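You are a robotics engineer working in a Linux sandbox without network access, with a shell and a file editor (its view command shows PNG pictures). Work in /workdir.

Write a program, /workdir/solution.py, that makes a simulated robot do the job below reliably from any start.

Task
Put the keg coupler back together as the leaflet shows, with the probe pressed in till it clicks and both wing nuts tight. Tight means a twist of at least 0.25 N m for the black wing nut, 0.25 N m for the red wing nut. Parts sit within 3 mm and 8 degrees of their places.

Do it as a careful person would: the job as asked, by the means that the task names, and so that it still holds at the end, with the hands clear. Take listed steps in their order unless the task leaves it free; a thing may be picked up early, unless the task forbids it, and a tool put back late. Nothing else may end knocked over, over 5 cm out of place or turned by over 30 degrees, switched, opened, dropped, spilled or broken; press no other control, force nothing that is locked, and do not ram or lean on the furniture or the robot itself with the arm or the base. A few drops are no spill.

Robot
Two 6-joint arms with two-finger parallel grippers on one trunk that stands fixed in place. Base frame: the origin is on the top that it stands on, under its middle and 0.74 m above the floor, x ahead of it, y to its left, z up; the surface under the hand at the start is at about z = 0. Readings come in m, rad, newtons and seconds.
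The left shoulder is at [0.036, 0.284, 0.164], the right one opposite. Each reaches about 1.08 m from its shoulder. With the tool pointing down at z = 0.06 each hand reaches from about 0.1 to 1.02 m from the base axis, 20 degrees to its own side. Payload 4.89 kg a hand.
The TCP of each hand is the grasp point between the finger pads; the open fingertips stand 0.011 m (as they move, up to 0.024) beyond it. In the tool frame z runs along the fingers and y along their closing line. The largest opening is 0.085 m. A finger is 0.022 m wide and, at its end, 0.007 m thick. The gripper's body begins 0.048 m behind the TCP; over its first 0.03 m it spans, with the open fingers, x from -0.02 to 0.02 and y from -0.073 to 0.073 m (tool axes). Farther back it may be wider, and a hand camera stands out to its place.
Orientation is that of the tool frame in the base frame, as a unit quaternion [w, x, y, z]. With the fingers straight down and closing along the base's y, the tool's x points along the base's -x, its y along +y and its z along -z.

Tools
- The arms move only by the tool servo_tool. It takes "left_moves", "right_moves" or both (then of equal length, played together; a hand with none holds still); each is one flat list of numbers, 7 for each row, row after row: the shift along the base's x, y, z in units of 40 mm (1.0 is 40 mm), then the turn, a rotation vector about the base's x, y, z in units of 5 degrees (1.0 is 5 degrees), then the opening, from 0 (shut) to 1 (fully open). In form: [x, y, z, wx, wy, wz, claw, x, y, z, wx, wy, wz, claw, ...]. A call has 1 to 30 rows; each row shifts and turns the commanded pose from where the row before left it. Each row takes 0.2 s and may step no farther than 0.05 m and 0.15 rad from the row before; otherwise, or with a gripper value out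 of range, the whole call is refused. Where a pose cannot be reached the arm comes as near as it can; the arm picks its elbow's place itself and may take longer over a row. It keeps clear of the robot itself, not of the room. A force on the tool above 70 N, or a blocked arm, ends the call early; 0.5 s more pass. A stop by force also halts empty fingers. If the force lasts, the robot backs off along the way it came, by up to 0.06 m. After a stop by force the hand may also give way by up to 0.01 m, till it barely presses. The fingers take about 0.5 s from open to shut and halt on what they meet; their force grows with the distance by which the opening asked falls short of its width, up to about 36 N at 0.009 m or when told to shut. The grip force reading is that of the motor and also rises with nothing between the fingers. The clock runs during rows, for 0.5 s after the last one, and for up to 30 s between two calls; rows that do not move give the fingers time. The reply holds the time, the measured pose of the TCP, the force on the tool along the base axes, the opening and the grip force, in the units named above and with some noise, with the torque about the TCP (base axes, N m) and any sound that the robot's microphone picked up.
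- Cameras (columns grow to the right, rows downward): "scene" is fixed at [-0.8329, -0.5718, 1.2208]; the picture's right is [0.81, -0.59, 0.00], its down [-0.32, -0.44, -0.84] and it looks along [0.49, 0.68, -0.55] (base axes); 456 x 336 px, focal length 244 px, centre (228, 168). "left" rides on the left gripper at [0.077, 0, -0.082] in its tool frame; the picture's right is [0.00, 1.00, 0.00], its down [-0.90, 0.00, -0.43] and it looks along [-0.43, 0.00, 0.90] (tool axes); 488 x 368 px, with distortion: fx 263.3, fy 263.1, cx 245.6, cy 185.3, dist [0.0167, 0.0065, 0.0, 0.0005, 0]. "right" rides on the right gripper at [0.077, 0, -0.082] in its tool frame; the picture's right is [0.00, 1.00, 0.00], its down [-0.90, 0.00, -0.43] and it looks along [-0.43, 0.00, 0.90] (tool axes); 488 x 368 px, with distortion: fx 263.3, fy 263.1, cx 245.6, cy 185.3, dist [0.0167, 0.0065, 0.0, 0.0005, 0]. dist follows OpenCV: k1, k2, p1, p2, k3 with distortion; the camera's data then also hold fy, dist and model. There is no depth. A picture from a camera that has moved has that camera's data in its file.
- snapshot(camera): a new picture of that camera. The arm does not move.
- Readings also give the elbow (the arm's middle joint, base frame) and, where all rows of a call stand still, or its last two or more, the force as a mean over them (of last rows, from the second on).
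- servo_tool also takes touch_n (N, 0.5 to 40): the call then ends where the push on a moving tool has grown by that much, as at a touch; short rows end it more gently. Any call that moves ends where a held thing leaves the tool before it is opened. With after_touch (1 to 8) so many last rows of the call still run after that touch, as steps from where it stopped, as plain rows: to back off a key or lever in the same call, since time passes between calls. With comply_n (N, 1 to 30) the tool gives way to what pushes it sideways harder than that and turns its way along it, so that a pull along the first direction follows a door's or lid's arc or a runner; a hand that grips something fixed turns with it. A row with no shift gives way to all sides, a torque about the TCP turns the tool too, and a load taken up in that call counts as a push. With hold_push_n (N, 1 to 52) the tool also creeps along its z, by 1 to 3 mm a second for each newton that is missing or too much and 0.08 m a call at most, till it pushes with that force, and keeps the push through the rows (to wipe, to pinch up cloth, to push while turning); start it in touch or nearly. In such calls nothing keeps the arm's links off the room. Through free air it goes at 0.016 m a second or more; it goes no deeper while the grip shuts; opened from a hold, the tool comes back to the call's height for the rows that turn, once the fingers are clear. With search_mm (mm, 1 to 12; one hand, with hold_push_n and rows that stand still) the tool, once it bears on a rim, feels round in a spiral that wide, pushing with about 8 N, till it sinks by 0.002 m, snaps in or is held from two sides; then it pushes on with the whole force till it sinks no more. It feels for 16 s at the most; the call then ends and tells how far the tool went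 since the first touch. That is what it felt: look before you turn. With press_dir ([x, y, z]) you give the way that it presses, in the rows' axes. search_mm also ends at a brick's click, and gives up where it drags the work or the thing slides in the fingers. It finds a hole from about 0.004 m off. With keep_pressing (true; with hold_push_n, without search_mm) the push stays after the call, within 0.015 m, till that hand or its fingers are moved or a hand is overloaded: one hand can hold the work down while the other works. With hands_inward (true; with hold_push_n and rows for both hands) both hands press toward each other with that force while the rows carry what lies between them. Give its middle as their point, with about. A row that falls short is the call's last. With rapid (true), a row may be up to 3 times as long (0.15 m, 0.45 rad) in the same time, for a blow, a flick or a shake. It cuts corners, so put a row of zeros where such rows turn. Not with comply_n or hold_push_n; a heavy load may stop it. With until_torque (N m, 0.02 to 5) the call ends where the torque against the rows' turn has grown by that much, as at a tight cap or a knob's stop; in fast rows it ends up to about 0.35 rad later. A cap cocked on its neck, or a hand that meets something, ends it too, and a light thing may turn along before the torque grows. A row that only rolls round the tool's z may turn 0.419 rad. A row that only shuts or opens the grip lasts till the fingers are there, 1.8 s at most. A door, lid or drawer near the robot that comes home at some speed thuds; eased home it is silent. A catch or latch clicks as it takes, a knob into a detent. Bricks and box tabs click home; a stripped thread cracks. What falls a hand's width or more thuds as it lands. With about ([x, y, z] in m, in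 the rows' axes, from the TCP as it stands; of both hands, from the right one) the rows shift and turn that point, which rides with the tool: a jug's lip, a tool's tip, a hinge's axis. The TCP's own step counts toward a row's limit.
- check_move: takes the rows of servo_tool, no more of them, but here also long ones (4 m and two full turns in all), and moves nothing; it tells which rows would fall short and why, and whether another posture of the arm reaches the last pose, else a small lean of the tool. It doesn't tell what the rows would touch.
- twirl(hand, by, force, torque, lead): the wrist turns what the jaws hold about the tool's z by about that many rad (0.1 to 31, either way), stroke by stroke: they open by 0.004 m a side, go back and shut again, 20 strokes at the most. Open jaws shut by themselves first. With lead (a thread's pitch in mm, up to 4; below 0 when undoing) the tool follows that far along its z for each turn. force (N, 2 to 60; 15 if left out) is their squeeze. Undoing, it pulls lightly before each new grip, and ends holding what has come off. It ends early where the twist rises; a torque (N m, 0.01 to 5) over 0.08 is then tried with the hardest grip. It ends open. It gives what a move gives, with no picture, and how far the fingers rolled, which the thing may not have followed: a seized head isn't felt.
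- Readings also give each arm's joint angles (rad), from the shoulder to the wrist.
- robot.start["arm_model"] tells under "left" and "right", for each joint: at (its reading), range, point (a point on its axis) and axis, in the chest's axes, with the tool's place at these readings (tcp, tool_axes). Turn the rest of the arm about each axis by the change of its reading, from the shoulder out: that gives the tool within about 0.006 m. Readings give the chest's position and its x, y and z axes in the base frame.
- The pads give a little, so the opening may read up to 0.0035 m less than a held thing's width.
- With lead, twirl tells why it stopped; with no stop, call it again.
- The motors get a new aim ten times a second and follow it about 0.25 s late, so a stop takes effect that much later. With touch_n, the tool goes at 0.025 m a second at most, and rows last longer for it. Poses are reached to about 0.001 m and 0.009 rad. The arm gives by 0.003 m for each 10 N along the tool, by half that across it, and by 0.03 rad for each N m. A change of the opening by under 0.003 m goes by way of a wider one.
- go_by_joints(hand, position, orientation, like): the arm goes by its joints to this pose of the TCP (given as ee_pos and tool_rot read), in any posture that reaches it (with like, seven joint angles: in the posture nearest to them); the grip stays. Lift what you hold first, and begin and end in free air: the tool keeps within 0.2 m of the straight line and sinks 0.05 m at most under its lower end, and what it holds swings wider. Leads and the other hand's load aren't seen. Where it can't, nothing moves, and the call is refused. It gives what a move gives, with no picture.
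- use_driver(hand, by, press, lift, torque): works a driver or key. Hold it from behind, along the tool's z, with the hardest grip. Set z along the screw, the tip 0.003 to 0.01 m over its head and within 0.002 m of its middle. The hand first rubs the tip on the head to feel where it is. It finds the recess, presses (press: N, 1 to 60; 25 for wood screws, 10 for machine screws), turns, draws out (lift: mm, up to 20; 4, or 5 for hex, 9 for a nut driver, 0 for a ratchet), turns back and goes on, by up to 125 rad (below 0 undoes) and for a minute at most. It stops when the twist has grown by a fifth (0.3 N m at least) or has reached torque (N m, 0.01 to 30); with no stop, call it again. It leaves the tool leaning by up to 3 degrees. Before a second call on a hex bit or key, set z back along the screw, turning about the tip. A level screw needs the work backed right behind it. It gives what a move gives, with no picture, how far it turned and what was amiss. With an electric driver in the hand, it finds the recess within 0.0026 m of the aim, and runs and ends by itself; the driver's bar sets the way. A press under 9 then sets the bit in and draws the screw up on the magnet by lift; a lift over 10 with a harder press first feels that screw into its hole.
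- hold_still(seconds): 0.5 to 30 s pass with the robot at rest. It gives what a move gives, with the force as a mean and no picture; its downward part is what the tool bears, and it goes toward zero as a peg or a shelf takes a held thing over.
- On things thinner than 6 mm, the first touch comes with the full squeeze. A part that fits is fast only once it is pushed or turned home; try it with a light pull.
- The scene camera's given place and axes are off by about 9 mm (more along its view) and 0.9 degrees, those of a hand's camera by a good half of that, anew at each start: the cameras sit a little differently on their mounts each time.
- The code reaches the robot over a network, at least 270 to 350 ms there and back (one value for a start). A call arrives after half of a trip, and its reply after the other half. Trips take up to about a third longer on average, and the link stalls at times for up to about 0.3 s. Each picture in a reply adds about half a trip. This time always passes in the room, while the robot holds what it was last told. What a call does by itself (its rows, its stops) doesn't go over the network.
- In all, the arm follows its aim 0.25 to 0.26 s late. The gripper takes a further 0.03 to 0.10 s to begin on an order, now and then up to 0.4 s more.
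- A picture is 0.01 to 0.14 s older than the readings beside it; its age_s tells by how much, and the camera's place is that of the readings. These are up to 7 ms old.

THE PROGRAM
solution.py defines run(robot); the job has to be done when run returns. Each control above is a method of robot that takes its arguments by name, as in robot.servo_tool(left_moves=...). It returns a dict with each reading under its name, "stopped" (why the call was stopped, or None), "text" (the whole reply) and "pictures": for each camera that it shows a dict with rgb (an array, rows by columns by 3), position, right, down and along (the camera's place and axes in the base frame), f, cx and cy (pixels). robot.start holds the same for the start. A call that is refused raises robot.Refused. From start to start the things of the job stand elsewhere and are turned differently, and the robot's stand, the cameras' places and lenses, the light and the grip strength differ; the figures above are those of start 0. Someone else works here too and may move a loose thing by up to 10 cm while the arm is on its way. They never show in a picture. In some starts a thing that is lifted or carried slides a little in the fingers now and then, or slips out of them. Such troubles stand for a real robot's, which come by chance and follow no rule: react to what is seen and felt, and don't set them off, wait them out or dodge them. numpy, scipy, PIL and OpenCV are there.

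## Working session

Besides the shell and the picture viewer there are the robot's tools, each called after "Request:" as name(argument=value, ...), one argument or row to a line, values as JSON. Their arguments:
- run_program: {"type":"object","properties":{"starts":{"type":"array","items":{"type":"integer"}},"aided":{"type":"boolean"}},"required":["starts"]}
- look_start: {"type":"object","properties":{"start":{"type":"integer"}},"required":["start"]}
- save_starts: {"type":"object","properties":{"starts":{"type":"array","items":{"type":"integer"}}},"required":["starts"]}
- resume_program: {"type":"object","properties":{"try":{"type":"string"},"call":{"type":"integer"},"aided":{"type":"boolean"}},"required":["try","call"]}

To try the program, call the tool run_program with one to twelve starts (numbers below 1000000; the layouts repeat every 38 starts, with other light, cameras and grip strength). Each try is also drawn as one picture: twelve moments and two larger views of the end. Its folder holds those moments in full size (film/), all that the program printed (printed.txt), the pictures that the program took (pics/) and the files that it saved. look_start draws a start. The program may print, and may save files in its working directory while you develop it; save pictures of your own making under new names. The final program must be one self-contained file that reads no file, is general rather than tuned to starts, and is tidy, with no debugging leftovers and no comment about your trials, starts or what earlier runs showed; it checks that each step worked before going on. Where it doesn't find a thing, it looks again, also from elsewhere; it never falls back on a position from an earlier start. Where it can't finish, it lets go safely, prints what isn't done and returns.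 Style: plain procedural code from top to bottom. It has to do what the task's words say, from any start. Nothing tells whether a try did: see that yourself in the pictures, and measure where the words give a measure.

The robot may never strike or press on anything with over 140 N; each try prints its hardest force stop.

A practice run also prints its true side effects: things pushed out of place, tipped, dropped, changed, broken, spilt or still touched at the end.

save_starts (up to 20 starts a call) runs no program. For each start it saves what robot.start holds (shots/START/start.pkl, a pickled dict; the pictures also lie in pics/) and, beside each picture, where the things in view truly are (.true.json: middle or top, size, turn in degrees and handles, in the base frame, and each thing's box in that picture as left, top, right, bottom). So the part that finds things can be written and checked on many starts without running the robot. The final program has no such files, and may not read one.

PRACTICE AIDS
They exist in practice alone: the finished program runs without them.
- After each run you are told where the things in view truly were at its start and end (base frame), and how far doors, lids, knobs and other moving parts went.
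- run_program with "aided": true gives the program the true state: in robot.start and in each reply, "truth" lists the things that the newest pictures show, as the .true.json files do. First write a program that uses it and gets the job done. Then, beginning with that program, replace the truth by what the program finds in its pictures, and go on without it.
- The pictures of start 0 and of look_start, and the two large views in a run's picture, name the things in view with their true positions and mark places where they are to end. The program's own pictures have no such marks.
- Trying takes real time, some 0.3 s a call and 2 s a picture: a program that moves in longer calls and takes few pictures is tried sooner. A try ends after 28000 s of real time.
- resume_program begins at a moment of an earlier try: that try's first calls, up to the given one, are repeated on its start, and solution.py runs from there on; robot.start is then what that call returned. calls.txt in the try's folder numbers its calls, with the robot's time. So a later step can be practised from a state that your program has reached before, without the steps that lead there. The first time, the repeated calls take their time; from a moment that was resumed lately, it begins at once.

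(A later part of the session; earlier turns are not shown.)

```bash
cd /workdir && cat src/b_vision.py
```

```text
# ---------------------------------------------------------------- what is known of the arms and the room

HANDS = ('left', 'right')
HERE = np.eye(4)
OPEN = 85.0

# The coupler's pose in the robot's base frame.
coupler = np.eye(4)
# For each hand: where its arm stands (foot), its camera's pose on it (mount), its commanded pose in the base frame
# (aim), its commanded opening, what it holds (load), the table's colour in its camera and its latest readings.
arms = {hand: {} for hand in HANDS}
# Bodies that stay where they are, by name.
fixtures = {}
# The parts as last seen, each with kind, pose and whether it is fitted.
parts = []


class Mishap(Exception):
    """A step did not go as it should."""


class NoWay(Mishap):
    """A hand cannot get to where it should."""


class Lost(Mishap):
    """A part cannot be found."""


def body_of(part):
    return PARTS[part['kind']]['pieces'], part['pose']


def middle_of(kind, pose):
    top = max(shape['corners'][:, 2].max() for shape in PARTS[kind]['pieces'])
    return apply(pose, (0, 0, top / 2))


def loose(kind=None):
    return [part for part in parts if not part['fitted'] and kind in (None, part['kind'])]


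def perched(part):
    """Whether a part is up on the coupler."""
    return part['pose'][2, 3] > 50


def forget(part):
    parts[:] = [other for other in parts if other is not part]


def obstacles(but=None):
    return list(fixtures.values()) + [body_of(part) for part in parts if part is not but]


def screens(but=None):
    """The bodies that may hide a part."""
    return [(STANDS + BODY, HERE), (TABLE, HERE)] + [body_of(part) for part in parts if part['fitted'] and part is not but]


def floor_under(points):
    height = np.zeros(len(points))
    for xs, ys, top in FLOORS:
        height[(points[:, 0] > xs[0]) & (points[:, 0] < xs[1]) & (points[:, 1] > ys[0]) & (points[:, 1] < ys[1])] = top
    return height


def dropped(kind, pose):
    """The pose moved up or down till the part bears on the table, the plate or the block under its middle."""
    points = apply(pose, np.vstack([shape['corners'] for shape in PARTS[kind]['pieces']]))
    return raised(pose, floor_under(middle_of(kind, pose)[None])[0] - points[:, 2].min())


# ---------------------------------------------------------------- pictures

# Colours, from logarithms of a pixel's ratios to the table's colour: hue and chroma lie round neutral grey.
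COLOURS = {
    'retainer': dict(hue=(100, 155), chroma=(0.3, 9)),
    'red nut': dict(hue=(-40, 15), chroma=(0.45, 9)),
    'valve': dict(hue=(-76, -41), chroma=(0.38, 9)),
    'tailpiece': dict(hue=(-97, -66), chroma=(0.42, 9)),
    'black nut': dict(warmth=(-0.07, 0.3), chroma=(-9, 0.8), light=(-9, -0.1)),
    'probe': dict(chroma=(-9, 0.17)),
    'ball': dict(chroma=(-9, 0.2), light=(-0.45, 9)),
    'block': dict(warmth=(-9, -0.15), blueness=(-0.05, 0.3)),
    'paper': dict(warmth=(-0.05, 0.2), blueness=(-0.35, 0.05), light=(0.25, 9)),
}
SOFTNESS = dict(hue=8, chroma=0.1, warmth=0.08, blueness=0.08, light=0.2)


def note(reply):
    """Keep the readings of a reply."""
    for hand in HANDS:
        w, x, y, z = reply[hand + '_tool_rot']
        reading = frame(1000 * np.array(reply[hand + '_ee_pos']), Rotation.from_quat((x, y, z, w)).as_rotvec(degrees=True))
        arms[hand].update(reading=reading, width=1000 * reply[hand + '_width'], force=np.array(reply[hand + '_wrist_force']))


def vivid(rgb):
    """A picture in which edges in the shade and between colours stand out as well."""
    image = 100 * np.log(rgb + 25)
    return 2.5 * image - 1.5 * image.mean(2, keepdims=True)


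def take_picture(robot, hand):
    note(robot.hold_still(seconds=0.5))
    picture = robot.snapshot(camera=hand)['pictures'][hand]
    rgb = picture['rgb'].astype(np.float32)
    return dict(hand=hand, rgb=rgb, vivid=vivid(rgb), reading=arms[hand]['reading'],
                width=round(arms[hand]['width']), focal=(picture['f'], picture.get('fy', picture['f'])),
                centre=(picture['cx'], picture['cy']), dist=picture.get('dist', np.zeros(5)))


def tool_of(shot):
    return inv(coupler) @ shot['reading']


def camera_of(shot):
    return tool_of(shot) @ arms[shot['hand']]['mount']


def project(shot, points, camera=None):
    local = apply(inv(camera_of(shot) if camera is None else camera), np.atleast_2d(points))
    a, b = (local[:, :2] / np.maximum(local[:, 2:], 5)).T
    k1, k2, p1, p2, k3 = shot['dist']
    r2 = np.minimum(a * a + b * b, 2)
    scale = 1 + r2 * (k1 + r2 * (k2 + r2 * k3))
    bent = np.c_[a * scale + 2 * p1 * a * b + p2 * (r2 + 2 * a * a), b * scale + p1 * (r2 + 2 * b * b) + 2 * p2 * a * b]
    return bent * shot['focal'] + shot['centre']


def sample(image, pixels, way=cv2.INTER_LINEAR):
    """The image's values at a grid of pixels; zero beyond its border."""
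    return cv2.remap(image, pixels.astype(np.float32), None, way)


def cover(shot, bodies):
    """The pixels that these bodies cover."""
    mask = np.zeros(shot['rgb'].shape[:2], np.uint8)
    for pieces, pose in bodies:
        for shape in pieces:
            corners = np.clip(project(shot, apply(pose, shape['corners'])), -4000, 4000)
            cv2.fillConvexPoly(mask, cv2.convexHull(np.round(corners * 8).astype(np.int32)), 1, shift=3)
    return mask


def likeness(shot, colour):
    """How well each pixel has this colour, from 0 to 1."""
    if colour not in shot:
        ratio = np.log((cv2.GaussianBlur(shot['rgb'], (0, 0), 0.6) + 8) / (arms[shot['hand']]['table'] + 8))
        light = ratio[..., 1]
        warmth, blueness = ratio[..., 0] - light - 0.18, ratio[..., 2] - light - 0.22
        traits = dict(light=light, warmth=warmth, blueness=blueness, chroma=np.hypot(warmth, blueness),
                      hue=np.degrees(np.arctan2(blueness, warmth)))
        shares = [np.minimum(traits[name] - low, high - traits[name]) / SOFTNESS[name] + 0.5
                  for name, (low, high) in COLOURS[colour].items()]
        shot[colour] = np.clip(np.min(shares, axis=0), 0, 1).astype(np.float32)
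    return shot[colour]


def lines_of(shot):
    """For each pixel the way across an edge there, as a vector at twice its angle, of length up to 1."""
    if 'lines' not in shot:
        image = cv2.GaussianBlur(shot['vivid'], (0, 0), 0.7)
        across, down = (cv2.Sobel(image, cv2.CV_32F, *order, scale=1 / 8) for order in ((1, 0), (0, 1)))
        doubled = np.dstack([(across ** 2 - down ** 2).sum(2), 2 * (across * down).sum(2)])
        power = norm(doubled, axis=2) + 1e-6
        ridge = np.maximum(np.sqrt(power) - cv2.GaussianBlur(np.sqrt(power), (0, 0), 1.5), 0)
        shot['lines'] = doubled * (ridge / (ridge + 1.5) / power)[..., None]
    return shot['lines']


def floor_grid(middle, reach, step):
    xs, ys = (np.arange(-r, r + step / 2, step) + m for m, r in zip(middle, reach))
    return np.dstack([*np.meshgrid(xs, ys, indexing='ij'), np.zeros((len(xs), len(ys)))])


def mosaic(shots, colour, grid, bodies=()):
    """How well the points of a grid show a colour, over the pictures in which fingers and bodies don't cover them."""
    total, weight = 0, 0.3
    for shot in shots:
        pixels = project(shot, grid.reshape(-1, 3)).reshape(*grid.shape[:2], 2)
        mask = cover(shot, [(fingers(shot['width']), tool_of(shot)), *bodies])
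        seen = sample(1 - cv2.dilate(mask, np.ones((3, 3))).astype(np.float32), pixels)
        total, weight = total + seen * sample(likeness(shot, colour), pixels), weight + seen
    return total / weight


# ---------------------------------------------------------------- fitting a model to pictures

def edge_points(model, pose, shot, bodies, camera=None):
    """The model's edge points that a picture shows: in the model's frame, as pixels, and the normals there."""
    camera = camera_of(shot) if camera is None else camera
    eye = apply(inv(pose), camera[:3, 3])
    rows = [model['marks']]
    for shape in model['pieces']:
        point, _, one, two = shape['edges'].transpose(1, 0, 2)
        facing = [((eye - point) * normal).sum(1) > 0 for normal in (one, two)]
        rows.append(shape['edges'][(facing[0] != facing[1]) | (facing[0] & ((one * two).sum(1) < 0.6)), :2])
    points, ways = np.vstack(rows).transpose(1, 0, 2)
    rays = (points - eye) / norm(points - eye, axis=1, keepdims=True)
    pixels = project(shot, apply(pose, points), camera)
    keep = (abs((rays * ways).sum(1)) < 0.93) & (pixels > 4).all(1) & (pixels < np.array(shot['rgb'].shape[1::-1]) - 5).all(1)
    keep[keep] = ~hidden(apply(pose, points[keep]), camera[:3, 3],
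                         [(model['pieces'], pose), (fingers(shot['width']), tool_of(shot)), *bodies])
    along = project(shot, apply(pose, points + 0.1 * ways), camera)[keep] - pixels[keep]
    return points[keep], pixels[keep], along[:, ::-1] * (-1, 1) / norm(along, axis=1, keepdims=True)


def find_edges(shot, pixels, normals, reach):
    """How far along each normal the likeliest edge lies, and how much it counts."""
    steps = np.arange(-reach - 1, reach + 1.01, 0.5)
    lines = pixels[:, None] + steps[:, None] * normals[:, None]
    sideways = normals[:, None, ::-1] * (-1, 1)
    profile = sum(sample(shot['vivid'], lines + shift * sideways, cv2.INTER_CUBIC) for shift in (-0.7, 0, 0.7)) / 3
    slope = norm(profile[:, 2:] - profile[:, :-2], axis=2)
    before, inner, after = slope[:, :-2], slope[:, 1:-1], slope[:, 2:]
    peaks = np.sqrt(inner) * (inner >= before) * (inner >= after) * np.exp(-0.7 * (steps[2:-2] / reach) ** 2)
    best = np.arange(len(peaks)), peaks.argmax(1)
    fine = (before - after)[best] / np.minimum(2 * (before + after - 2 * inner)[best], -1e-6)
    return steps[2:-2][best[1]] + np.clip(fine, -0.5, 0.5) / 2, np.clip((peaks[best] - 1.3) / 2.5, 0, 1)


def refine(model, shots, poses_at, spreads, reaches, bodies):
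    """The numbers x for which the (model, camera) poses that poses_at(x, shot) gives fit the pictures' edges best.

    Each number is expected within its spread of zero; the edges are sought within each of the reaches in turn."""
    x = np.zeros(len(spreads))
    prior = 1 / np.square(spreads)
    for reach in reaches:
        slopes, offsets, weights = [np.zeros((0, len(x)))], [[]], [[]]
        for shot in shots:
            pose, camera = poses_at(x, shot)
            points, pixels, normals = edge_points(model, pose, shot, bodies, camera)
            if len(points) > 5:
                nudged = [poses_at(x + 0.01 * unit, shot) for unit in np.eye(len(x))]
                slopes.append(np.array([((project(shot, apply(pose, points), camera) - pixels) * normals).sum(1) / 0.01
                                        for pose, camera in nudged]).T)
                offset, weight = find_edges(shot, pixels, normals, reach)
                offsets.append(offset)
                weights.append(weight)
        slopes, offsets, weights = map(np.concatenate, (slopes, offsets, weights))
        step = np.zeros(len(x))
        for scale in np.geomspace(reach, max(reach / 5, 0.35), 6):
            trust = weights / (1 + ((offsets - slopes @ step) / scale) ** 2)
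            step = np.linalg.solve(slopes.T * trust @ slopes + np.diag(prior), slopes.T * trust @ offsets - prior * x)
        x = x + step
    return x


def agreement(model, pose, shots, bodies, colour=None, shifts=np.zeros((1, 3))):
    """How well the pictures show the model's edges, and its colour within and around them, at some shifts of a pose."""
    total, weight = np.zeros((3, len(shifts))), 10
    for shot in shots:
        _, pixels, normals = edge_points(model, pose, shot, bodies)
        if len(pixels) > 5:
            slides = (project(shot, pose[:3, 3] + shifts) - project(shot, pose[:3, 3]))[:, None]
            doubled = np.c_[normals[:, 0] ** 2 - normals[:, 1] ** 2, 2 * normals.prod(1)]
            total[0] += np.max([(sample(lines_of(shot), pixels + side * normals + slides) * doubled).sum(2)
                                for side in (-0.6, 0, 0.6)], axis=0).sum(1)
            if colour:
                sides = np.vstack([pixels + side * normals for side in (-3.5, -1.5, 2.5, 4.5)])
                within = sample(cover(shot, [(model['pieces'], pose)]), sides[None], cv2.INTER_NEAREST)[0] > 0
                shares = np.c_[within / max(within.sum(), 1), ~within / max((~within).sum(), 1)]
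                total[1:] += (sample(likeness(shot, colour), sides + slides) @ shares).T * len(pixels)
            weight += len(pixels)
    return total / weight


def rings_seen(pose, shots):
    """How clearly the pictures show both black rings of a probe at this pose, from 0 to 1."""
    darkness = []
    for shot in shots:
        x, y, _ = apply(inv(pose), camera_of(shot)[:3, 3])
        points = [apply(spin(np.degrees(np.arctan2(y, x)) + angle), (10, 0, ring + offset))
                  for ring in PROBE_RINGS for offset in (-4.5, -0.7, 0.7, 4.5) for angle in (-30, 0, 30)]
        light = np.log(sample(shot['rgb'].mean(2), project(shot, apply(pose, points))[None]) + 10).reshape(2, 4, 3)
        darkness.append(np.median(light[:, ::3].min(1) - light[:, 1:3].min(1), axis=1).min())
    return np.clip(np.array(darkness) / 0.2, 0, 1).mean()


def proof(kind, pose, shots, bodies):
    """How well the pictures bear out a part at this pose."""
    edges, within, _ = agreement(PARTS[kind], pose, shots, bodies, kind)[:, 0]
    if kind == 'probe' and 60 < tilt_of(pose) < 120:
        edges += 0.37 * rings_seen(pose, shots) - 0.1
    return edges * min(1, within / (0.4 if pose[2, 3] < 40 else 0.1))


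def settle(kind, pose, shots, bodies, spreads, reaches=(3, 2, 1.5), axes=HERE):
    """The part's pose, fitted by shifts and turns about its middle along these axes, and how well it then agrees."""
    pivot = placed(axes, middle_of(kind, pose))

    def pose_at(x):
        return pivot @ frame(x[:3], x[3:]) @ inv(pivot) @ pose

    cameras = {id(shot): camera_of(shot) for shot in shots}
    pose = pose_at(refine(PARTS[kind], shots, lambda x, shot: (pose_at(x), cameras[id(shot)]), spreads, reaches, bodies))
    return pose, proof(kind, pose, shots, bodies)


# ---------------------------------------------------------------- finding the coupler, the leaflet and the parts

# The ways in which each part can rest: its tilt, and its turn about its own axis.
RESTS = {
    'probe': [(0, 0), (180, 0), (86, 90), (80, 0)],
    'ball': [(0, 0)],
    'retainer': [(0, 0), (180, 0), (73, 0)],
    'tailpiece': [(0, 0), (23, 0), (101, 0)],
    'valve': [(0, 0), (180, 0), (70, 0)],
    'black nut': [(0, 0), (180, 0), (162, 90), (90, 60), (90, 120)],
    'red nut': [(0, 0), (180, 0), (162, 90), (90, 60), (90, 120)],
}
ROUND = ('ball', 'retainer', 'tailpiece', 'valve')
BRIGHT = ('retainer', 'tailpiece', 'valve', 'red nut')
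# The heights at which each part's colour shows best from above, and the radius of that patch.
PATCHES = {'probe': ((68, 14), 11), 'ball': ((6,), 5), 'retainer': ((11,), 9), 'tailpiece': ((9,), 9),
           'valve': ((15,), 9), 'black nut': ((14,), 15), 'red nut': ((14,), 15)}
# The proof at which a part counts as seen, and at which nothing better is sought.
SEEN, SURE = 0.42, 0.58


def find_station(shots):
    """The coupler's rough pose in the robot's base frame, from the two blocks beside it."""
    step = 4
    grid = floor_grid((280, 0), (500, 700), step) + (0, 0, 20)
    blue = mosaic(shots, 'block', grid)
    around = floor_grid((0, 0), (380, 380), step).reshape(-1, 3)
    side = round(len(around) ** 0.5)
    best = (-1, None)
    for angle in range(-180, 180, 2):
        blocks = (floor_under(apply(spin(-angle), around)) > 10).reshape(side, side).astype(np.float32)
        pattern = (blocks - cv2.GaussianBlur(blocks, (0, 0), 4)) / blocks.sum()
        _, score, _, (column, row) = cv2.minMaxLoc(cv2.matchTemplate(blue, pattern, cv2.TM_CCORR))
        if score > best[0]:
            best = (score, placed(spin(angle), grid[row + side // 2, column + side // 2] * (1, 1, 0)))
    if best[0] < 0.1:
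        raise Mishap('the coupler is not in sight')
    return best[1]


def calibrate(shots, reaches):
    """Fit the coupler's pose and both cameras' mounts to the pictures; gives how well the worse camera agrees."""
    def station_at(x):
        return coupler @ frame((x[0], x[1], 0), (0, 0, x[2]))

    def mount_at(x, hand):
        error = x[3:9] if hand == 'left' else x[9:]
        return arms[hand]['mount'] @ frame(error[:3], error[3:])

    x = refine(STATION, shots, lambda x, shot: (HERE, inv(station_at(x)) @ shot['reading'] @ mount_at(x, shot['hand'])),
               (5, 5, 2) + (3, 3, 6, 0.4, 0.4, 0.4) * 2, reaches, screens())
    coupler[:] = station_at(x)
    for hand in HANDS:
        arms[hand]['mount'] = mount_at(x, hand)
    return min(agreement(STATION, HERE, [shot for shot in shots if shot['hand'] == hand], screens())[0, 0] for hand in HANDS)


def find_leaflet(shots):
    """The standing leaflet as a body, from the line in which its near page meets the table."""
    step = 3
    grid = floor_grid((250, 0), (170, 480), step)
    paper = mosaic(shots, 'paper', grid, [(BODY, HERE)]) > 0.5
    paper = cv2.morphologyEx(paper.astype(np.uint8), cv2.MORPH_CLOSE, np.ones((3, 3)))
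    _, labels, stats, _ = cv2.connectedComponentsWithStats(cv2.morphologyEx(paper, cv2.MORPH_OPEN, np.ones((3, 3))))
    if len(stats) < 2 or stats[1:, cv2.CC_STAT_AREA].max() < 500:
        raise Mishap('the leaflet is not in sight')
    paper = labels == 1 + stats[1:, cv2.CC_STAT_AREA].argmax()
    columns = np.flatnonzero(paper.any(0))
    foot = grid[paper.argmax(0)[columns], columns]
    lines = []
    for angle in np.arange(-30, 30, 0.5):
        local = apply(spin(-angle), foot)
        for front in np.unique(np.round(local[:, 0] / step) * step):
            lines.append((np.sum(abs(local[:, 0] - front) < step), angle, front))
    _, angle, front = max(lines)
    local = apply(spin(-angle), foot)
    ends = local[abs(local[:, 0] - front) < 2 * step, 1]
    middle, half = (ends.min() + ends.max()) / 2, 215 + max(0, 420 - np.ptp(ends)) / 2
    tent = piece([(x, y, z) for x, z in ((-4, 0), (92, 268), (104, 268), (200, 0)) for y in (-half, half)], spacing=6)
    return [tent], spin(angle) @ frame((front, middle, 0))


def sightings(kind, shots, middle, reach):
    """The places in this area that show the part's colour, the clearest first."""
    step = 2.5
    grid = floor_grid(middle, reach, step)
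    floor = floor_under(grid.reshape(-1, 3)).reshape(grid.shape[:2])
    heights, radius = PATCHES[kind]
    label = [piece(np.vstack([rectangle(*LABEL, z) for z in (5, 5.5)]), spacing=50)] if kind == 'red nut' else []
    bodies = [(BODY + label, HERE)] + [body_of(part) for part in parts if part['fitted']]
    free = outside(fixtures['leaflet'][0][0], apply(inv(fixtures['leaflet'][1]), grid.reshape(-1, 3) + (0, 0, 9))) > 5
    found = []
    for height in heights:
        grid[..., 2] = floor + height
        shown = mosaic(shots, kind, grid, bodies)
        patch = cv2.GaussianBlur(shown, (0, 0), 0.6 * radius / step) - cv2.GaussianBlur(shown, (0, 0), 1.8 * radius / step)
        peaks = (patch == cv2.dilate(patch, np.ones((11, 11)))) & (patch > 0.07) & free.reshape(patch.shape)
        found += list(zip(patch[peaks], grid[peaks]))
    return [place for _, place in sorted(found, key=lambda row: -row[0])]


def level(kind, pose):
    """The same pose of a round part, turned about its axis so that its y lies level."""
    if kind not in ROUND:
        return pose
    heading = np.degrees(np.arctan2(pose[1, 2], pose[0, 2])) if 1 < tilt_of(pose) < 179 else 0
    return placed(spin(heading) @ frame(turn=(0, tilt_of(pose), 0)), pose[:3, 3])


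def centred(kind, pose, place):
    return frame(place - middle_of(kind, pose)) @ pose


def best_shots(place, shots):
    """The three pictures that show most of a place, and from nearest."""
    around = place + np.vstack([circle(10, z, count=6) for z in (-4, 4)])

    def worth(shot):
        eye = camera_of(shot)[:3, 3]
        seen = (abs(project(shot, around) - shot['centre']) < np.array(shot['centre']) - 12).all(1)
        if seen.any():
            seen &= ~hidden(around, eye, screens() + [(fingers(shot['width']), tool_of(shot))])
        return seen.mean() ** 2 / norm(eye - place)

    return sorted(shots, key=worth, reverse=True)[:3]


def slid(kind, pose, place, shots):
    """How well a part that is turned like this agrees at best near a place, and its pose there."""
    shifts = floor_grid((0, 0), (12, 12), 1.5).reshape(-1, 3)
    pose = dropped(kind, centred(kind, pose, place))
    scores = (0.5, 0.5, -0.5) @ agreement(PARTS[kind], pose, shots, screens(), kind, shifts)
    return scores.max(), dropped(kind, frame(shifts[scores.argmax()]) @ pose)


def promise(kind, place, shots):
    """A quick guess at how well a part fits near a place."""
    lying = [spin(heading) @ frame(turn=(0, 86, 0)) for heading in range(0, 180, 20) if kind == 'probe']
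    return max(slid(kind, pose, place, shots)[0] for pose in [HERE] + lying)


def refit(kind, pose, shots, bodies, reaches=(3, 2, 1.5)):
    """A resting part's pose and proof, fitted by sliding it; a lying one may also lean where that fits clearly better."""
    turn = 0.01 if kind == 'ball' else 10
    flat = settle(kind, pose, shots, bodies, (4, 4, 0.02, 0.01, 0.01, turn), reaches)
    if tilt_of(pose) > 1:
        leaning = settle(kind, flat[0], shots, bodies, (4, 4, 2, 6, 6, turn), reaches)
        if leaning[1] > flat[1] + 0.04 and (leaning[0] - dropped(kind, leaning[0]))[2, 3] > -1.5:
            return leaning
    return flat


def identify(kind, place, shots):
    """How well the pictures bear out a part of this kind near this place, and how it would lie there."""
    results = []
    for tilt, roll in RESTS[kind]:
        headings = range(0, 360, 10) if tilt % 180 else [0] if kind in ROUND else range(0, 180, 6)
        shifts = (-22, 0, 22) if kind == 'probe' and tilt % 180 else (0,)
        tries = [slid(kind, spin(heading) @ frame(turn=(0, tilt, 0)) @ spin(roll), place + shift * spin(heading)[:3, 0], shots)
                 for heading in headings for shift in shifts]
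        for _, pose in sorted(tries, key=lambda row: -row[0])[:2]:
            pose, score = refit(kind, pose, shots, screens(), (4, 3, 2, 1.5))
            results.append((score * (0.97 if tilt else 1), level(kind, pose)))
        if max(score for score, _ in results) > SURE:
            break
    return max(results, key=lambda row: row[0])


def find_parts(shots, wanted, middle, reach, dismissed):
    """Add the loose parts in this area to those known, of the wanted kinds and no more of each than are wanted."""
    candidates = []
    for kind in dict.fromkeys(wanted):
        known = [spot for other, spot in dismissed if other == kind] + [middle_of(part['kind'], part['pose']) for part in loose()]
        places = [(place, best_shots(place, shots)) for place in sightings(kind, shots, middle, reach)[:40]
                  if all(norm((place - spot)[:2]) > 12 for spot in known)]
        order = np.argsort([-promise(kind, *place) - 0.3 / (1 + rank) for rank, place in enumerate(places)])
        for number in order[:wanted.count(kind) + (7 if kind == 'probe' else 2)]:
            candidates.append((*identify(kind, *places[number]), kind))
            if sum(row[0] > SURE and row[2] == kind for row in candidates) >= wanted.count(kind):
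                break
    wanted = list(wanted)
    for score, pose, kind in sorted(candidates, key=lambda row: -row[0]):
        room = gap(PARTS[kind]['pieces'], pose, [(STANDS + BODY, HERE), *map(body_of, parts)], 0)
        if score > SEEN * (0.8 if kind in BRIGHT else 1) and kind in wanted and room > -4:
            parts.append(dict(kind=kind, pose=pose, fitted=False))
            wanted.remove(kind)
```

```bash
cd /workdir && cat src/c_motion.py
```

```text
# ---------------------------------------------------------------- moving

# The gap that a hand keeps on its way.
HEADROOM = 12
# How near a wrist may come to its arm's foot; any nearer and the elbow swings out over the table's rear edge.
ELBOW_ROOM = 250


def tool_pose(hand):
    return inv(coupler) @ arms[hand]['reading']


def aim_of(hand):
    return inv(coupler) @ arms[hand]['aim']


def pointing(yaw, pitch=0):
    return spin(yaw) @ frame(turn=(0, pitch, 0)) @ DOWN


def numbers_of(pose):
    """A tool's pose as its place, its swing away from straight down and its yaw."""
    turn = Rotation.from_matrix((pose @ DOWN)[:3, :3])
    _, _, z, w = turn.as_quat(canonical=True)
    yaw = 2 * np.degrees(np.arctan2(z, w))
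    swing = (turn * Rotation.from_rotvec((0, 0, -yaw), degrees=True)).as_rotvec(degrees=True)
    return np.r_[pose[:3, 3], swing[:2], yaw]


def between(first, second, shares):
    """Poses on the way between two; the yaw never goes round the back, where the wrist has its stop."""
    start, end = numbers_of(first), numbers_of(second)
    rows = [start + share * (end - start) for share in shares]
    return [frame(row[:3], (*row[3:5], 0)) @ pointing(row[5]) for row in rows]


def steps_for(first, second, length, angle):
    change = numbers_of(second) - numbers_of(first)
    return int(np.ceil(max(norm(change[:3]) / length, (norm(change[3:5]) + abs(change[5])) / angle, 1)))


def evenly(first, second, length, angle):
    count = steps_for(first, second, length, angle)
    return between(first, second, np.arange(1, count + 1) / count)


def rows_of(hand, poses):
    """The flat list of rows that takes the hand from its aim through these poses."""
    arm = arms[hand]
    poses = [arm['aim']] + [coupler @ pose for pose in poses]
    return [float(value) for first, second in zip(poses, poses[1:])
            for value in (*(second - first)[:3, 3] / 40, *turn_between(first, second) / 5, arm['opening'] / OPEN)]


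def servo(robot, hand, poses, **options):
    """Play a row for each pose and two still ones, and keep track of where the hand is then told to be."""
    arm = arms[hand]
    start, goal = arm['aim'], coupler @ poses[-1]
    rows = rows_of(hand, poses + poses[-1:] * 2)
    text = ''
    for first in range(0, len(rows), 210):
        try:
            reply = robot.servo_tool(**{hand + '_moves': rows[first:first + 210]}, **options)
        except robot.Refused as refusal:
            note(robot.hold_still(seconds=0.5))
            arm['aim'] = arm['reading']
            raise Mishap(f'the {hand} hand refused a move: {refusal}') from refusal
        text += reply['text']
        if reply['stopped']:
            break
    note(reply)
    way = (goal - start)[:3, 3]
    free = norm(arm['force']) < 2.5
    if reply['stopped'] and 'touch_n' in options and norm(way) > 0.1:
        arm['aim'] = placed(goal, start[:3, 3] + way * (way @ (arm['reading'] - start)[:3, 3]) / (way @ way))
    elif reply['stopped'] or 'hold_push_n' in options or steps_for(goal, arm['reading'], 3 if free else 12, 2) > 1:
        arm['aim'] = arm['reading']
    elif free and norm(way) > 3:
        arm['aim'] = between(goal, arm['reading'], [0.25])[0]
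    else:
        arm['aim'] = goal
    return dict(stopped=reply['stopped'], text=text)


def eased(first, second, pace):
    """Poses from one to the other that gather speed and slow down."""
    count = steps_for(first, second, pace, 8)
    speeds = np.convolve(np.ones(count), (0.4, 0.4, 0.2))
    return between(first, second, np.cumsum(speeds) / count)


def glide(robot, hand, *stops, pace=48):
    """Go through free air by these poses."""
    for _ in range(3):
        poses = [pose for leg in zip((aim_of(hand), *stops), stops) if steps_for(*leg, 0.1, 0.1) > 1
                 for pose in eased(*leg, pace)]
        stopped = poses and servo(robot, hand, poses)['stopped']
        if stopped:
            raise Mishap(f'the {hand} hand stopped: {stopped}')
        if steps_for(tool_pose(hand), stops[-1], 4, 2) == 1:
            return
        stops = stops[-1:]
    raise Mishap(f'the {hand} hand fell short')


def feel(robot, hand, goal, force, step=2):
    """Go slowly to a pose, or till the hand meets this force."""
    return servo(robot, hand, evenly(aim_of(hand), goal, step, 2), touch_n=force)


def roll(robot, hand, angle, step, **options):
    """Turn the hand about its own axis; the angle counts as seen from above."""
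    count = int(np.ceil(abs(angle) / step))
    return servo(robot, hand, [aim_of(hand) @ spin(-angle * k / count) for k in range(1, count + 1)], **options)


def set_opening(robot, hand, opening):
    arms[hand]['opening'] = float(np.clip(opening, 0, OPEN))
    servo(robot, hand, [aim_of(hand)])


def clearance(poses, bodies, enough, widths, load=None):
    """The least gap between a hand at these openings, with what it holds, and the bodies, over these poses."""
    pieces = fingers(*widths) + PALM
    for pose in poses:
        enough = gap(pieces, pose, bodies, enough)
        if load:
            enough = gap(PARTS[load['kind']]['pieces'], pose @ load['pose'], bodies, enough)
        if enough < 0:
            break
    return enough


def in_reach(robot, hand, stops):
    """Whether the arm can go through these poses from where it is."""
    legs = list(zip([aim_of(hand)] + stops, stops))
    counts = np.array([steps_for(*leg, 60, 20) for leg in legs])
    counts = np.minimum(counts, 1 + counts * (30 - len(legs)) // counts.sum())
    poses = [pose for leg, count in zip(legs, counts) for pose in between(*leg, np.arange(1, count + 1) / count)]
    spans = [norm((apply(coupler @ pose, (0, 0, -242)) - arms[hand]['foot'])[:2]) for pose in [aim_of(hand)] + poses]
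    if min(spans) < min(ELBOW_ROOM, spans[0] - 10) or abs(numbers_of(stops[-1])[5]) > 172:
        return False
    try:
        return 'every row is in reach' in robot.check_move(**{hand + '_moves': rows_of(hand, poses)})['text']
    except robot.Refused:
        return False


def way_to(robot, hand, goal, opening, then):
    """The stops of a way up, across and down to the goal, from which the hand can go on by these poses, or None.

    It runs as low as clears all known things and any loose thing that may have been moved."""
    start, arm = aim_of(hand), arms[hand]
    widths = (round(arm['width']),) if arm['load'] else (round(arm['width']), opening)
    bodies = obstacles() + [(TABLE, frame((0, 0, 90)))]
    detours = apply(inv(coupler), [(250, 170 if hand == 'left' else -170, 0), (330, 0, 330)])
    for corners in [[start, goal]] + [[start, placed(start, detour), placed(goal, detour), goal] for detour in detours]:
        for height in np.arange(min(start[2, 3], goal[2, 3]), 480, 25):
            over = [raised(pose, max(0, height - pose[2, 3])) for pose in corners]
            poses = over[:1] + [pose for leg in zip(over, over[1:]) for pose in evenly(*leg, 25, 12)]
            if clearance(poses, bodies, HEADROOM, widths, arm['load']) >= HEADROOM:
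                if in_reach(robot, hand, over + [goal, *then]):
                    return over + [goal]
                break
    return None


def try_travel(robot, hand, goal, opening=None, then=()):
    """Take the hand to a pose if a way is free; it changes to the new opening only once it is up and clear."""
    arm = arms[hand]
    opening = arm['opening'] if opening is None else opening
    way = way_to(robot, hand, goal, opening, then)
    if way and opening != arm['opening']:
        glide(robot, hand, way[0])
        set_opening(robot, hand, opening)
    if way:
        glide(robot, hand, *way, pace=30 if arm['load'] else 48)
    return bool(way)


def travel(robot, hand, goal, opening=None):
    if not try_travel(robot, hand, goal, opening):
        raise NoWay(f'no way is free for the {hand} hand')


def rest_pose(hand):
    return inv(coupler) @ placed(DOWN, (400, 290 if hand == 'left' else -290, 370))


def call_on(robot, hand):
    """Give this hand the room: the other one goes to its side."""
    other = HANDS[hand == 'left']
    fixtures.pop('other arm', None)
    if norm((aim_of(other) - rest_pose(other))[:3, 3]) > 20:
        travel(robot, other, rest_pose(other))
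    fixtures['other arm'] = SHOULDER, inv(coupler) @ frame(arms[other]['foot']) @ np.diag((1, 1 if hand == 'left' else -1, 1, 1))


def best_first(options, extra_cost):
    """Yield (cost, option) pairs, cheapest first, working out extra costs only as needed; None rules an option out."""
    heap = [(cost, number, False, option) for number, (cost, option) in enumerate(options)]
    heapq.heapify(heap)
    while heap:
        cost, number, final, option = heapq.heappop(heap)
        if final:
            yield cost, option
        elif (extra := extra_cost(option)) is not None:
            heapq.heappush(heap, (cost + extra, number, True, option))


# ---------------------------------------------------------------- looking

STRAIGHT_DOWN = 25.5
# Overviews for the left hand, mirrored for the right: the point looked at in the base frame, yaw, pitch and distance.
FIRST_VIEWS = [(250, 300, 0, STRAIGHT_DOWN, 430), (420, 130, 0, 0, 480), (190, 80, 0, STRAIGHT_DOWN, 430)]
OTHER_VIEWS = [(330, 380, -40, STRAIGHT_DOWN, 470), (380, 0, -50, 0, 480), (220, 0, -80, 10, 470)]


def view_pose(target, yaw, pitch, distance):
    """The tool's pose at which its camera looks at the target from this far."""
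    camera = pointing(yaw, pitch) @ CAMERA
    return placed(camera, np.array(target) - distance * camera[:3, 2]) @ inv(CAMERA)


def look_at(robot, hand, target, yaw, pitch, distance, earlier=(), but=None):
    """A picture of the target, from a free pose near the one asked that sees it and differs from earlier ones."""
    target = np.array(target, float)
    around = target + np.vstack([circle(8, 4, count=6), (0, 0, 0)])
    bodies = obstacles() + [(TABLE, frame((0, 0, 90)))]

    def extra_cost(pose):
        camera = pose @ CAMERA
        if (any(camera[:3, 2] @ camera_of(shot)[:3, 2] > 0.94 for shot in earlier)
                or clearance([pose, raised(pose, 50)], bodies, 14, (OPEN,)) < 14):
            return None
        return 10 * hidden(around, camera[:3, 3], obstacles(but)).mean()

    options = [(abs(new_yaw - yaw) / 60 + abs(new_pitch - pitch) / 20 + farther / 40,
                view_pose(target, new_yaw, new_pitch, distance + farther))
               for new_yaw in {yaw, *range(-150, 151, 30)} for new_pitch in {pitch, -15, 0, STRAIGHT_DOWN, 45}
               for farther in (0, 25, 50, 100, 150)]
    for _, pose in itertools.islice(best_first(options, extra_cost), 25):
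        if try_travel(robot, hand, pose, OPEN):
            return take_picture(robot, hand)
    raise NoWay(f'the {hand} hand has no view of the place')


def overview(robot, views):
    """Pictures of the whole table from high above, with both hands."""
    shots = []
    for hand, side in zip(HANDS, (1, -1)):
        call_on(robot, hand)
        for x, y, yaw, pitch, distance in views:
            if try_travel(robot, hand, inv(coupler) @ view_pose((x, side * y, 0), side * yaw, pitch, distance), OPEN):
                shots.append(take_picture(robot, hand))
    return shots


def get_bearings(robot, views):
    """Find the coupler and the leaflet and calibrate both cameras; gives the pictures taken."""
    coupler[:] = HERE
    fixtures.clear()
    fixtures.update(table=(TABLE, HERE), mast=(MAST, HERE))
    for hand in HANDS:
        arms[hand]['mount'] = CAMERA
        glide(robot, hand, raised(aim_of(hand), max(0, 380 - aim_of(hand)[2, 3])))
    shots = overview(robot, views)
    for hand in HANDS:
        pixels = np.vstack([shot['rgb'][20:230, 60:-60].reshape(-1, 3) for shot in shots if shot['hand'] == hand])
        arms[hand]['table'] = np.median(pixels, axis=0)
    coupler[:] = find_station(shots)
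    calibrate(shots, (8, 6, 4, 3, 2, 2))
    fixtures.update(station=(STANDS + BODY, HERE), leaflet=find_leaflet(shots), mast=(MAST, inv(coupler)))
    for hand, side in (('right', -1), ('left', 1)):
        call_on(robot, hand)
        for y, yaw, pitch, distance in ((-60, 60 * side, STRAIGHT_DOWN, 200), (0, 0, STRAIGHT_DOWN, 170),
                                        (0, 0, -5, 150), (40, -70 * side, 5, 170)):
            shots.append(look_at(robot, hand, (0, y, 105), yaw, pitch, distance))
            calibrate(shots, (8, 5, 3, 2))
    if calibrate(shots, (2, 1.5, 1.5)) < SEEN:
        raise Mishap('the pictures of the coupler do not agree')
    return shots
```

```bash
cd /workdir && sed -n 1,380p src/d_assembly.py
```

```text
# ---------------------------------------------------------------- the leaflet's steps

# For each part in turn: its seat, the height of its foot where it first meets the work, and where it is safely in.
LEAFLET = [('probe', (0, 0, 45.8), BODY_TOP, 85),
           ('ball', (0, 0, 100), PROBE_TOP, 128),
           ('retainer', (0, 0, 115), PROBE_TOP, 123),
           ('tailpiece', (0, 0, 126.5), 130, 128.3),
           ('black nut', (0, 0, 117), 163.5, 124.5),
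           ('valve', (0, GAS_PORT, 65.5), GAS_TOP, 77),
           ('tailpiece', (0, GAS_PORT, 83), 86.5, 84.8),
           ('red nut', (0, GAS_PORT, 73), 120, 80.3)]
STEPS = [dict(number=number, kind=kind, seat=np.array(seat, float), entry=entry, inside=inside, part=None, done=False, failed=[])
         for number, (kind, seat, entry, inside) in enumerate(LEAFLET)]


def missing_kinds():
    kinds = [step['kind'] for step in STEPS]
    for part in parts:
        kinds.remove(part['kind'])
    return kinds


# ---------------------------------------------------------------- finding a part from close by

def hands_for(place):
    """The hands that can work at a place, the better one first: the nearer, unless the place is close to its foot."""
    spans = {hand: norm((apply(coupler, place) - arms[hand]['foot'])[:2]) for hand in HANDS}
    return sorted((hand for hand in HANDS if spans[hand] < 720), key=lambda hand: (spans[hand] < ELBOW_ROOM, spans[hand]))


def look_round(robot, place, distance, yaw=0, but=None):
    """A picture of a place from above and one at a slant."""
    for hand in hands_for(place):
        call_on(robot, hand)
        with suppress(NoWay):
            first = look_at(robot, hand, place, yaw, STRAIGHT_DOWN, distance, but=but)
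            return [first, look_at(robot, hand, place, yaw, -15, distance - 20, [first], but)]
    raise NoWay('no hand has a view of the place')


def review(shots, middle, reach, dismissed):
    """Bring what is known of the loose parts in an area up to date."""
    for part in loose():
        kind = part['kind']
        if norm((middle_of(kind, part['pose']) - middle)[:2]) < reach:
            others = screens() + [body_of(other) for other in loose() if other is not part]
            if sum(len(edge_points(PARTS[kind], part['pose'], shot, others)[0]) for shot in shots) > 60:
                part['pose'], score = refit(kind, part['pose'], shots, others)
                if score < 0.7 * SEEN:
                    forget(part)
    find_parts(shots, missing_kinds(), middle[:2], (reach, reach), dismissed)


def survey(shots, dismissed):
    """Add the loose parts that these pictures show anywhere on the table."""
    find_parts(shots, missing_kinds(), apply(inv(coupler), (260, 0, 0))[:2], (290, 520), dismissed)


def side_yaw(place):
    """A yaw at which the camera sees a place from the side that faces the middle of the table."""
    return -80 * np.sign(apply(coupler, place)[1])


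def search_spots(last):
    """Places to look at, each with a yaw to look from: over the whole table twice, the nearest to the last one first."""
    spots = apply(inv(coupler), [(x, y, 0) for x in (90, 240, 390) for y in range(-400, 401, 200) if x > 90 or abs(y) < 400])
    spots = sorted(spots, key=lambda spot: norm((spot - last)[:2]))
    return [(spot, 0) for spot in spots] + [(spot, side_yaw(spot)) for spot in spots]


def locate(robot, kind, last):
    """A loose part of this kind as it lies now, and the close pictures that show it."""
    searches = [(last, 0), FIRST_VIEWS + OTHER_VIEWS, *search_spots(last)]
    dismissed = []
    while searches and len(dismissed) < 12:
        if loose(kind):
            part = min(loose(kind), key=lambda part: tilt_of(part['pose']))
            place = middle_of(kind, part['pose'])
            for distance, yaw in ((220, 0), (180, side_yaw(place))):
                shots = look_round(robot, place, distance, yaw, but=part)
                if not perched(part):
                    forget(part)
                review(shots, place, 120, dismissed)
                for found in loose(kind):
                    if norm(middle_of(kind, found['pose']) - place) < 35:
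                        return found, shots
            dismissed.append((kind, place))
            searches.insert(0, (place * (1, 1, 0), 0))
        elif isinstance(searches[0], list):
            survey(overview(robot, searches.pop(0)), dismissed)
        else:
            spot, yaw = searches.pop(0)
            with suppress(NoWay):
                review(look_round(robot, spot, 320, yaw), spot, 160, dismissed)
    raise Lost(f'the {kind} is nowhere to be seen')


# ---------------------------------------------------------------- picking up

# For each part: the height at which it is held, its width there, how far the fingertips reach past that point,
# and, where it matters, the turns of the hand against the part that suit this grip.
NUT_GRIPS = [(11, 34, 6, (0, -15, 15, -30, 30)), (18, 58, 6, (90,))]
GRIPS = {'probe': [(68, 24.4, 10, None)], 'ball': [(6, 12, 4, None)], 'retainer': [(13, 21, 4.5, None)],
         'tailpiece': [(22, 10.4, 7, None), (27, 10.4, 7, None)], 'valve': [(18.5, 21, 4.5, None)],
         'black nut': NUT_GRIPS, 'red nut': NUT_GRIPS}
# Grips that serve only to turn a part over.
STEM_GRIPS = {'probe': [(30, 20, 7, None)], 'retainer': [(3.5, 13.4, 4, None)], 'valve': [(6, 9.8, 4, None)]}
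PITCHES = (-36, -28, -15, 0, 15, 25, 35, 45, 52)
STEEPEST = 66
# The lean at which a part that is put down does not yet fall over.
STEADY = {'probe': 5, 'ball': 180, 'retainer': 20, 'tailpiece': 32, 'valve': 5, 'black nut': 25, 'red nut': 25}
HOVER = frame((0, 0, -40))
SQUEEZE = 9
NUDGE = 40


def wrapped(angle):
    return (angle + 180) % 360 - 180


def askew(angle):
    """The least turn that makes up for this one in a thing that looks the same after half a turn."""
    return (angle + 90) % 180 - 90


def awkwardness(yaw, pitch):
    return (yaw / 110) ** 2 + abs(pitch) / 20


def upright_pitch(load):
    """The hand's pitch at which what it holds stands upright."""
    return np.degrees(np.arctan2(load['pose'][0, 2], -load['pose'][2, 2]))


def upward(pose):
    return [raised(pose, height) for height in range(0, 130, 16)]


def room_cost(poses, bodies, load):
    """What a tight spot costs the hand, or None where it has no room. The first pose may come close to the floor."""
    widths = load['width'], load['opening']
    if clearance(poses[:1], bodies, 0.7, widths) < 0.7:
        return None
    room = clearance([raised(pose, 6) for pose in poses], bodies, 6, widths)
    if room < 1.2 or clearance([raised(poses[-1], 250)], bodies, HEADROOM + 2, widths) < HEADROOM + 2:
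        return None
    return (6 - room) ** 2 / 5


def seatings(step, load, bodies):
    """(cost, tool pose) pairs that stand the load on its seat and leave the hand room, the best first."""
    upright, pitch = inv(load['pose']), upright_pitch(load)
    if abs(pitch) > STEEPEST:
        return iter(())
    yaw = numbers_of(upright)[5]
    headings = (90, -90) if step['kind'] == 'probe' else np.arange(-150, 151, 30) - yaw
    lift = max(0, step['inside'] - step['seat'][2] - 2)
    options = [(awkwardness(wrapped(yaw + heading), pitch), placed(spin(heading), step['seat']) @ upright)
               for heading in headings]
    return best_first(options, lambda tool: room_cost(upward(raised(tool, lift)), bodies, load))


def standing(load, spot, yaw, pitch):
    """The tool's pose, turned like this, at which its load or else its fingers are down on the table at a spot."""
    pose = centred(load['kind'], pointing(yaw, pitch) @ load['pose'], spot)
    tool = dropped(load['kind'], pose) @ inv(load['pose'])
    lowest = min(apply(tool, shape['corners'])[:, 2].min() for shape in fingers(load['width'], load['opening']))
    return raised(tool, max(0, 1 - lowest))


def lean_cost(kind, lean):
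    """What it costs to put a part down, leaning by this much, and to take it again."""
    return 6 + abs(lean) / 4 + 6 * (abs(lean) > STEADY[kind])


def landings(load):
    """(cost, pitch) pairs at which the hand can put its load down on the bare table, the best first."""
    kind, lean = load['kind'], upright_pitch(load)

    def extra_cost(pitch):
        tool = standing(load, (200, 0, 0), 0, pitch)
        fall = (tool @ load['pose'] - dropped(kind, tool @ load['pose']))[2, 3]
        return fall if clearance([tool], [(TABLE, HERE)], 0.9, (load['opening'],)) >= 0.9 and fall < 6 else None

    pitches = np.clip(lean, -STEEPEST, STEEPEST) * np.linspace(1, 0, 11)
    return best_first([(lean_cost(kind, pitch - lean) + abs(pitch) / 40, pitch) for pitch in {*pitches}], extra_cost)


def grasps(step, part):
    """Ways to take a part, the best first. Each has the tool's pose and the load that the hand then holds."""
    kind, pose = part['kind'], part['pose']
    bodies = obstacles(part)
    options = []
    for height, width, reach, turns in GRIPS[kind] + (STEM_GRIPS.get(kind, []) if tilt_of(pose) > 120 else []):
        if 8 < tilt_of(pose) < 172:
            base, turns = np.degrees(np.arctan2(pose[1, 2], pose[0, 2])), (0,)
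        else:
            base = heading_of(pose) if turns else 0
        for turn, half, pitch in itertools.product(turns or range(0, 180, 15), (0, 180), PITCHES):
            yaw = wrapped(base + turn + half)
            tool = placed(pointing(yaw, pitch), apply(pose, (0, 0, height)))
            held = inv(tool) @ (centred(kind, tool @ DOWN, tool[:3, 3]) if kind == 'ball' else pose)
            lean = upright_pitch(dict(pose=held))
            least = abs(lean) / 20 if abs(lean) <= STEEPEST else lean_cost(kind, abs(lean) - STEEPEST)
            for side, depth, margin in itertools.product((0, -3.5, 3.5, -7, 7), {reach, 2.5, 8}, (6, 3.5)):
                shift = np.array((side, 0, depth - fingertip(width)))
                cost = (awkwardness(yaw, pitch) + least + abs(side) / 5 + abs(depth - reach) / 2 + (6 - margin) / 3
                        + (abs(turn) / 30 if turns else 0))
                load = dict(kind=kind, pose=placed(held, held[:3, 3] - shift), height=height, width=width,
                            opening=width + 2 * margin)
                options.append((cost, dict(tool=placed(tool, apply(tool, shift)), load=load, turn=(yaw, pitch), least=least)))

    def extra_cost(grasp):
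        tool, load = grasp['tool'], grasp['load']
        astray = [tool @ frame((x, 0, 1.2)) for x in (-1.2, 1.2)]
        if clearance(astray, [body_of(part)], 0.2, (load['width'] + 1.5, load['opening'])) < 0.2:
            return None
        back = approach(tool)
        here = room_cost(back, bodies, load)
        if here is None or any(gap(PARTS[kind]['pieces'], pose @ load['pose'], bodies, 0) < -1.5 for pose in back[1:]):
            return None
        there = min(next(ways, (99, None))[0] for ways in (seatings(step, load, bodies), landings(load)))
        return here + there - grasp['least']

    return (grasp for _, grasp in best_first(options, extra_cost))


def approach(tool):
    """Poses on the hand's way to a pose and back: along its fingers, and straight up from there."""
    return [tool, *between(tool, tool @ HOVER, [0.5]), *upward(tool @ HOVER)]


def nudges(part):
    """Straight ways, as (start, end), along which the shut fingertips push a part into the open, the best first."""
    pieces, pose = body_of(part)
    bodies = obstacles(part)
    walls = [body for name, body in fixtures.items() if name != 'table']
    middle = middle_of(part['kind'], pose)
    outline = apply(pose, np.vstack([shape['corners'] for shape in pieces])) - middle
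    tips = box((-11, 11), (-11, 11), (fingertip(0) - 6, fingertip(0)))['corners']
    options = []
    for heading in range(0, 360, 20):
        way, across, _ = spin(heading)[:3, :3].T
        moved = [frame(length * way + (0, 0, 2.5)) @ pose for length in range(5, NUDGE + 1, 5)]
        if all(gap(pieces, there, bodies, 0) > -1 for there in moved):
            x, y, _ = apply(coupler, moved[-1][:3, 3])
            cost = np.hypot(x - 280, abs(y) - 180) / 25 - gap(pieces, moved[-1], walls, 40) / 8
            for yaw, pitch in itertools.product(range(-165, 166, 15), (0, -15, 15, -30, 30, 45)):
                turned = apply(pointing(yaw, pitch), tips)
                low = turned[turned[:, 2] < turned[:, 2].min() + 9]
                back = (low @ way).max() - (outline @ way).min() + 4
                for side in (0, -9, 9):
                    place = middle - back * way + (side - low.mean(0) @ across) * across
                    start = placed(pointing(yaw, pitch), place + (0, 0, outline[:, 2].min() + 2.5 - low[:, 2].min()))
                    options.append((cost + awkwardness(yaw, pitch) / 2 + abs(side) / 4, (start, frame(NUDGE * way) @ start)))

    def extra_cost(push):
        if clearance(approach(push[0]), [body_of(part)], 1, (0,)) < 1 or clearance(evenly(*push, 8, 8), bodies, 1.5, (0,)) < 1.5:
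            return None
        costs = [room_cost(approach(tool), bodies, dict(width=0, opening=0)) for tool in push]
        return None if None in costs else sum(costs)

    return (push for _, push in best_first(options, extra_cost))


def nudge(robot, part):
    """Push a part that cannot be grasped a little way into the open."""
    for hand in hands_for(part['pose'][:3, 3]):
        call_on(robot, hand)
        for start, end in itertools.islice(nudges(part), 200):
            if try_travel(robot, hand, start @ HOVER, 0, then=[start, end]):
                if not feel(robot, hand, start, 4, step=4)['stopped']:
                    feel(robot, hand, end, 5, step=3)
                    part['pose'] = frame((aim_of(hand) - start)[:3, 3] * (1, 1, 0)) @ part['pose']
                    glide(robot, hand, between(aim_of(hand), start, [0.15])[0], pace=5)
                glide(robot, hand, aim_of(hand) @ HOVER, pace=15)
                return


def reach_for(robot, step, part):
    """Bring a hand over a part, set to grasp it in a way that has not yet failed; gives the hand and the grasp."""
    for hand in hands_for(part['pose'][:3, 3]):
        call_on(robot, hand)
        refused = set()
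        for grasp in grasps(step, part):
            if grasp['turn'] not in refused and (hand, grasp['turn']) not in step['failed']:
                if try_travel(robot, hand, grasp['tool'] @ HOVER, grasp['load']['opening'], then=[grasp['tool']]):
                    return hand, grasp
                refused.add(grasp['turn'])
                if len(refused) > 40:
                    break
    nudge(robot, part)
    raise NoWay(f'no hand could get at the {part["kind"]} where it lay')


def holds(hand):
    load = arms[hand]['load']
    return bool(load) and abs(arms[hand]['width'] + 0.5 - load['width']) < 3.5


def shut_on(robot, hand, width):
    for opening in (width + 2, width - 2, width - SQUEEZE):
        set_opening(robot, hand, opening)


def squared(pose, height):
    """A part's pose in the hand once the pads have centred and squared it at this height."""
    point, axis = apply(pose, (0, 0, height)), pose[:3, 2]
    turn = np.degrees(np.cross(axis, axis * (1, 0, 1) / norm(axis[::2])))
    return frame(point * (1, 0, 1), turn) @ frame(-point) @ pose


def pick_up(robot, step, part, shots):
    """Take a loose part; gives the hand that then holds it."""
    kind = part['kind']
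    hand, grasp = reach_for(robot, step, part)
    shot = take_picture(robot, hand)
    pose, _ = refit(kind, part['pose'], shots + [shot], screens(part))
    if proof(kind, pose, [shot], screens(part)) < 0.6 * SEEN:
        raise Mishap(f'the {kind} is no longer where it was')
    tool = frame(middle_of(kind, pose) - middle_of(kind, part['pose'])) @ grasp['tool']
    touched = feel(robot, hand, tool, 6, step=4)['stopped']
    if norm((tool_pose(hand) - tool)[:3, 3]) > 3:
        step['failed'].append((hand, grasp['turn']))
        raise Mishap(f'the fingers did not get down to the {kind}')
    if touched:
        glide(robot, hand, tool_pose(hand) @ frame((0, 0, -0.7)))
    load = grasp['load']
    held = inv(tool_pose(hand)) @ tool @ load['pose'] if kind == 'ball' else inv(tool_pose(hand)) @ pose
    shut_on(robot, hand, load['width'])
    arms[hand]['load'] = dict(load, pose=squared(held, load['height']))
    if not holds(hand):
        raise Mishap(f'the fingers missed the {kind}')
    forget(part)
    glide(robot, hand, raised(aim_of(hand), 2), aim_of(hand) @ HOVER, pace=15)
    return hand


# ---------------------------------------------------------------- putting down and putting in

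FREE_SPOT = [lathe([(40, 1), (40, 30)], spacing=10)]


def regard_load(robot, hand):
    """Look how the part now sits in the hand, in which it may have slid."""
    shot = take_picture(robot, hand)
    load, tool = arms[hand]['load'], tool_of(shot)
    kind = load['kind']
    if not holds(hand):
        raise Mishap(f'the {kind} has slipped out')
    spreads = 0.8, 0.3, 2, 0.3, 0.01 if kind == 'ball' else 2, 0.01 if kind in ROUND else 5
    fits = []
    for slide in (0, -2.5, -5, -7.5, -10, -12.5, 2.5, 5):
        fits.append(settle(kind, raised(tool @ load['pose'], slide), [shot], screens(), spreads, (4, 3, 2, 1.5),
                           spin(numbers_of(tool)[5])))
        if fits[-1][1] > SURE:
            break
    pose, score = max(fits, key=lambda fit: fit[1])
    if score < 0.6 * SEEN:
        raise Mishap(f'the {kind} sits askew in the hand')
    load['pose'] = inv(tool) @ pose


def release(robot, hand):
    """Let go of the load and draw back."""
    set_opening(robot, hand, arms[hand]['load']['opening'])
    arms[hand]['load'] = None
    glide(robot, hand, raised(aim_of(hand), 40), pace=20)


def load_pose(hand):
    return tool_pose(hand) @ arms[hand]['load']['pose']


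def set_down(robot, hand):
    """Put the load on a free spot of the table, as nearly upright as the hand can and with room to take it again."""
    load = arms[hand]['load']
    bodies = obstacles()
```

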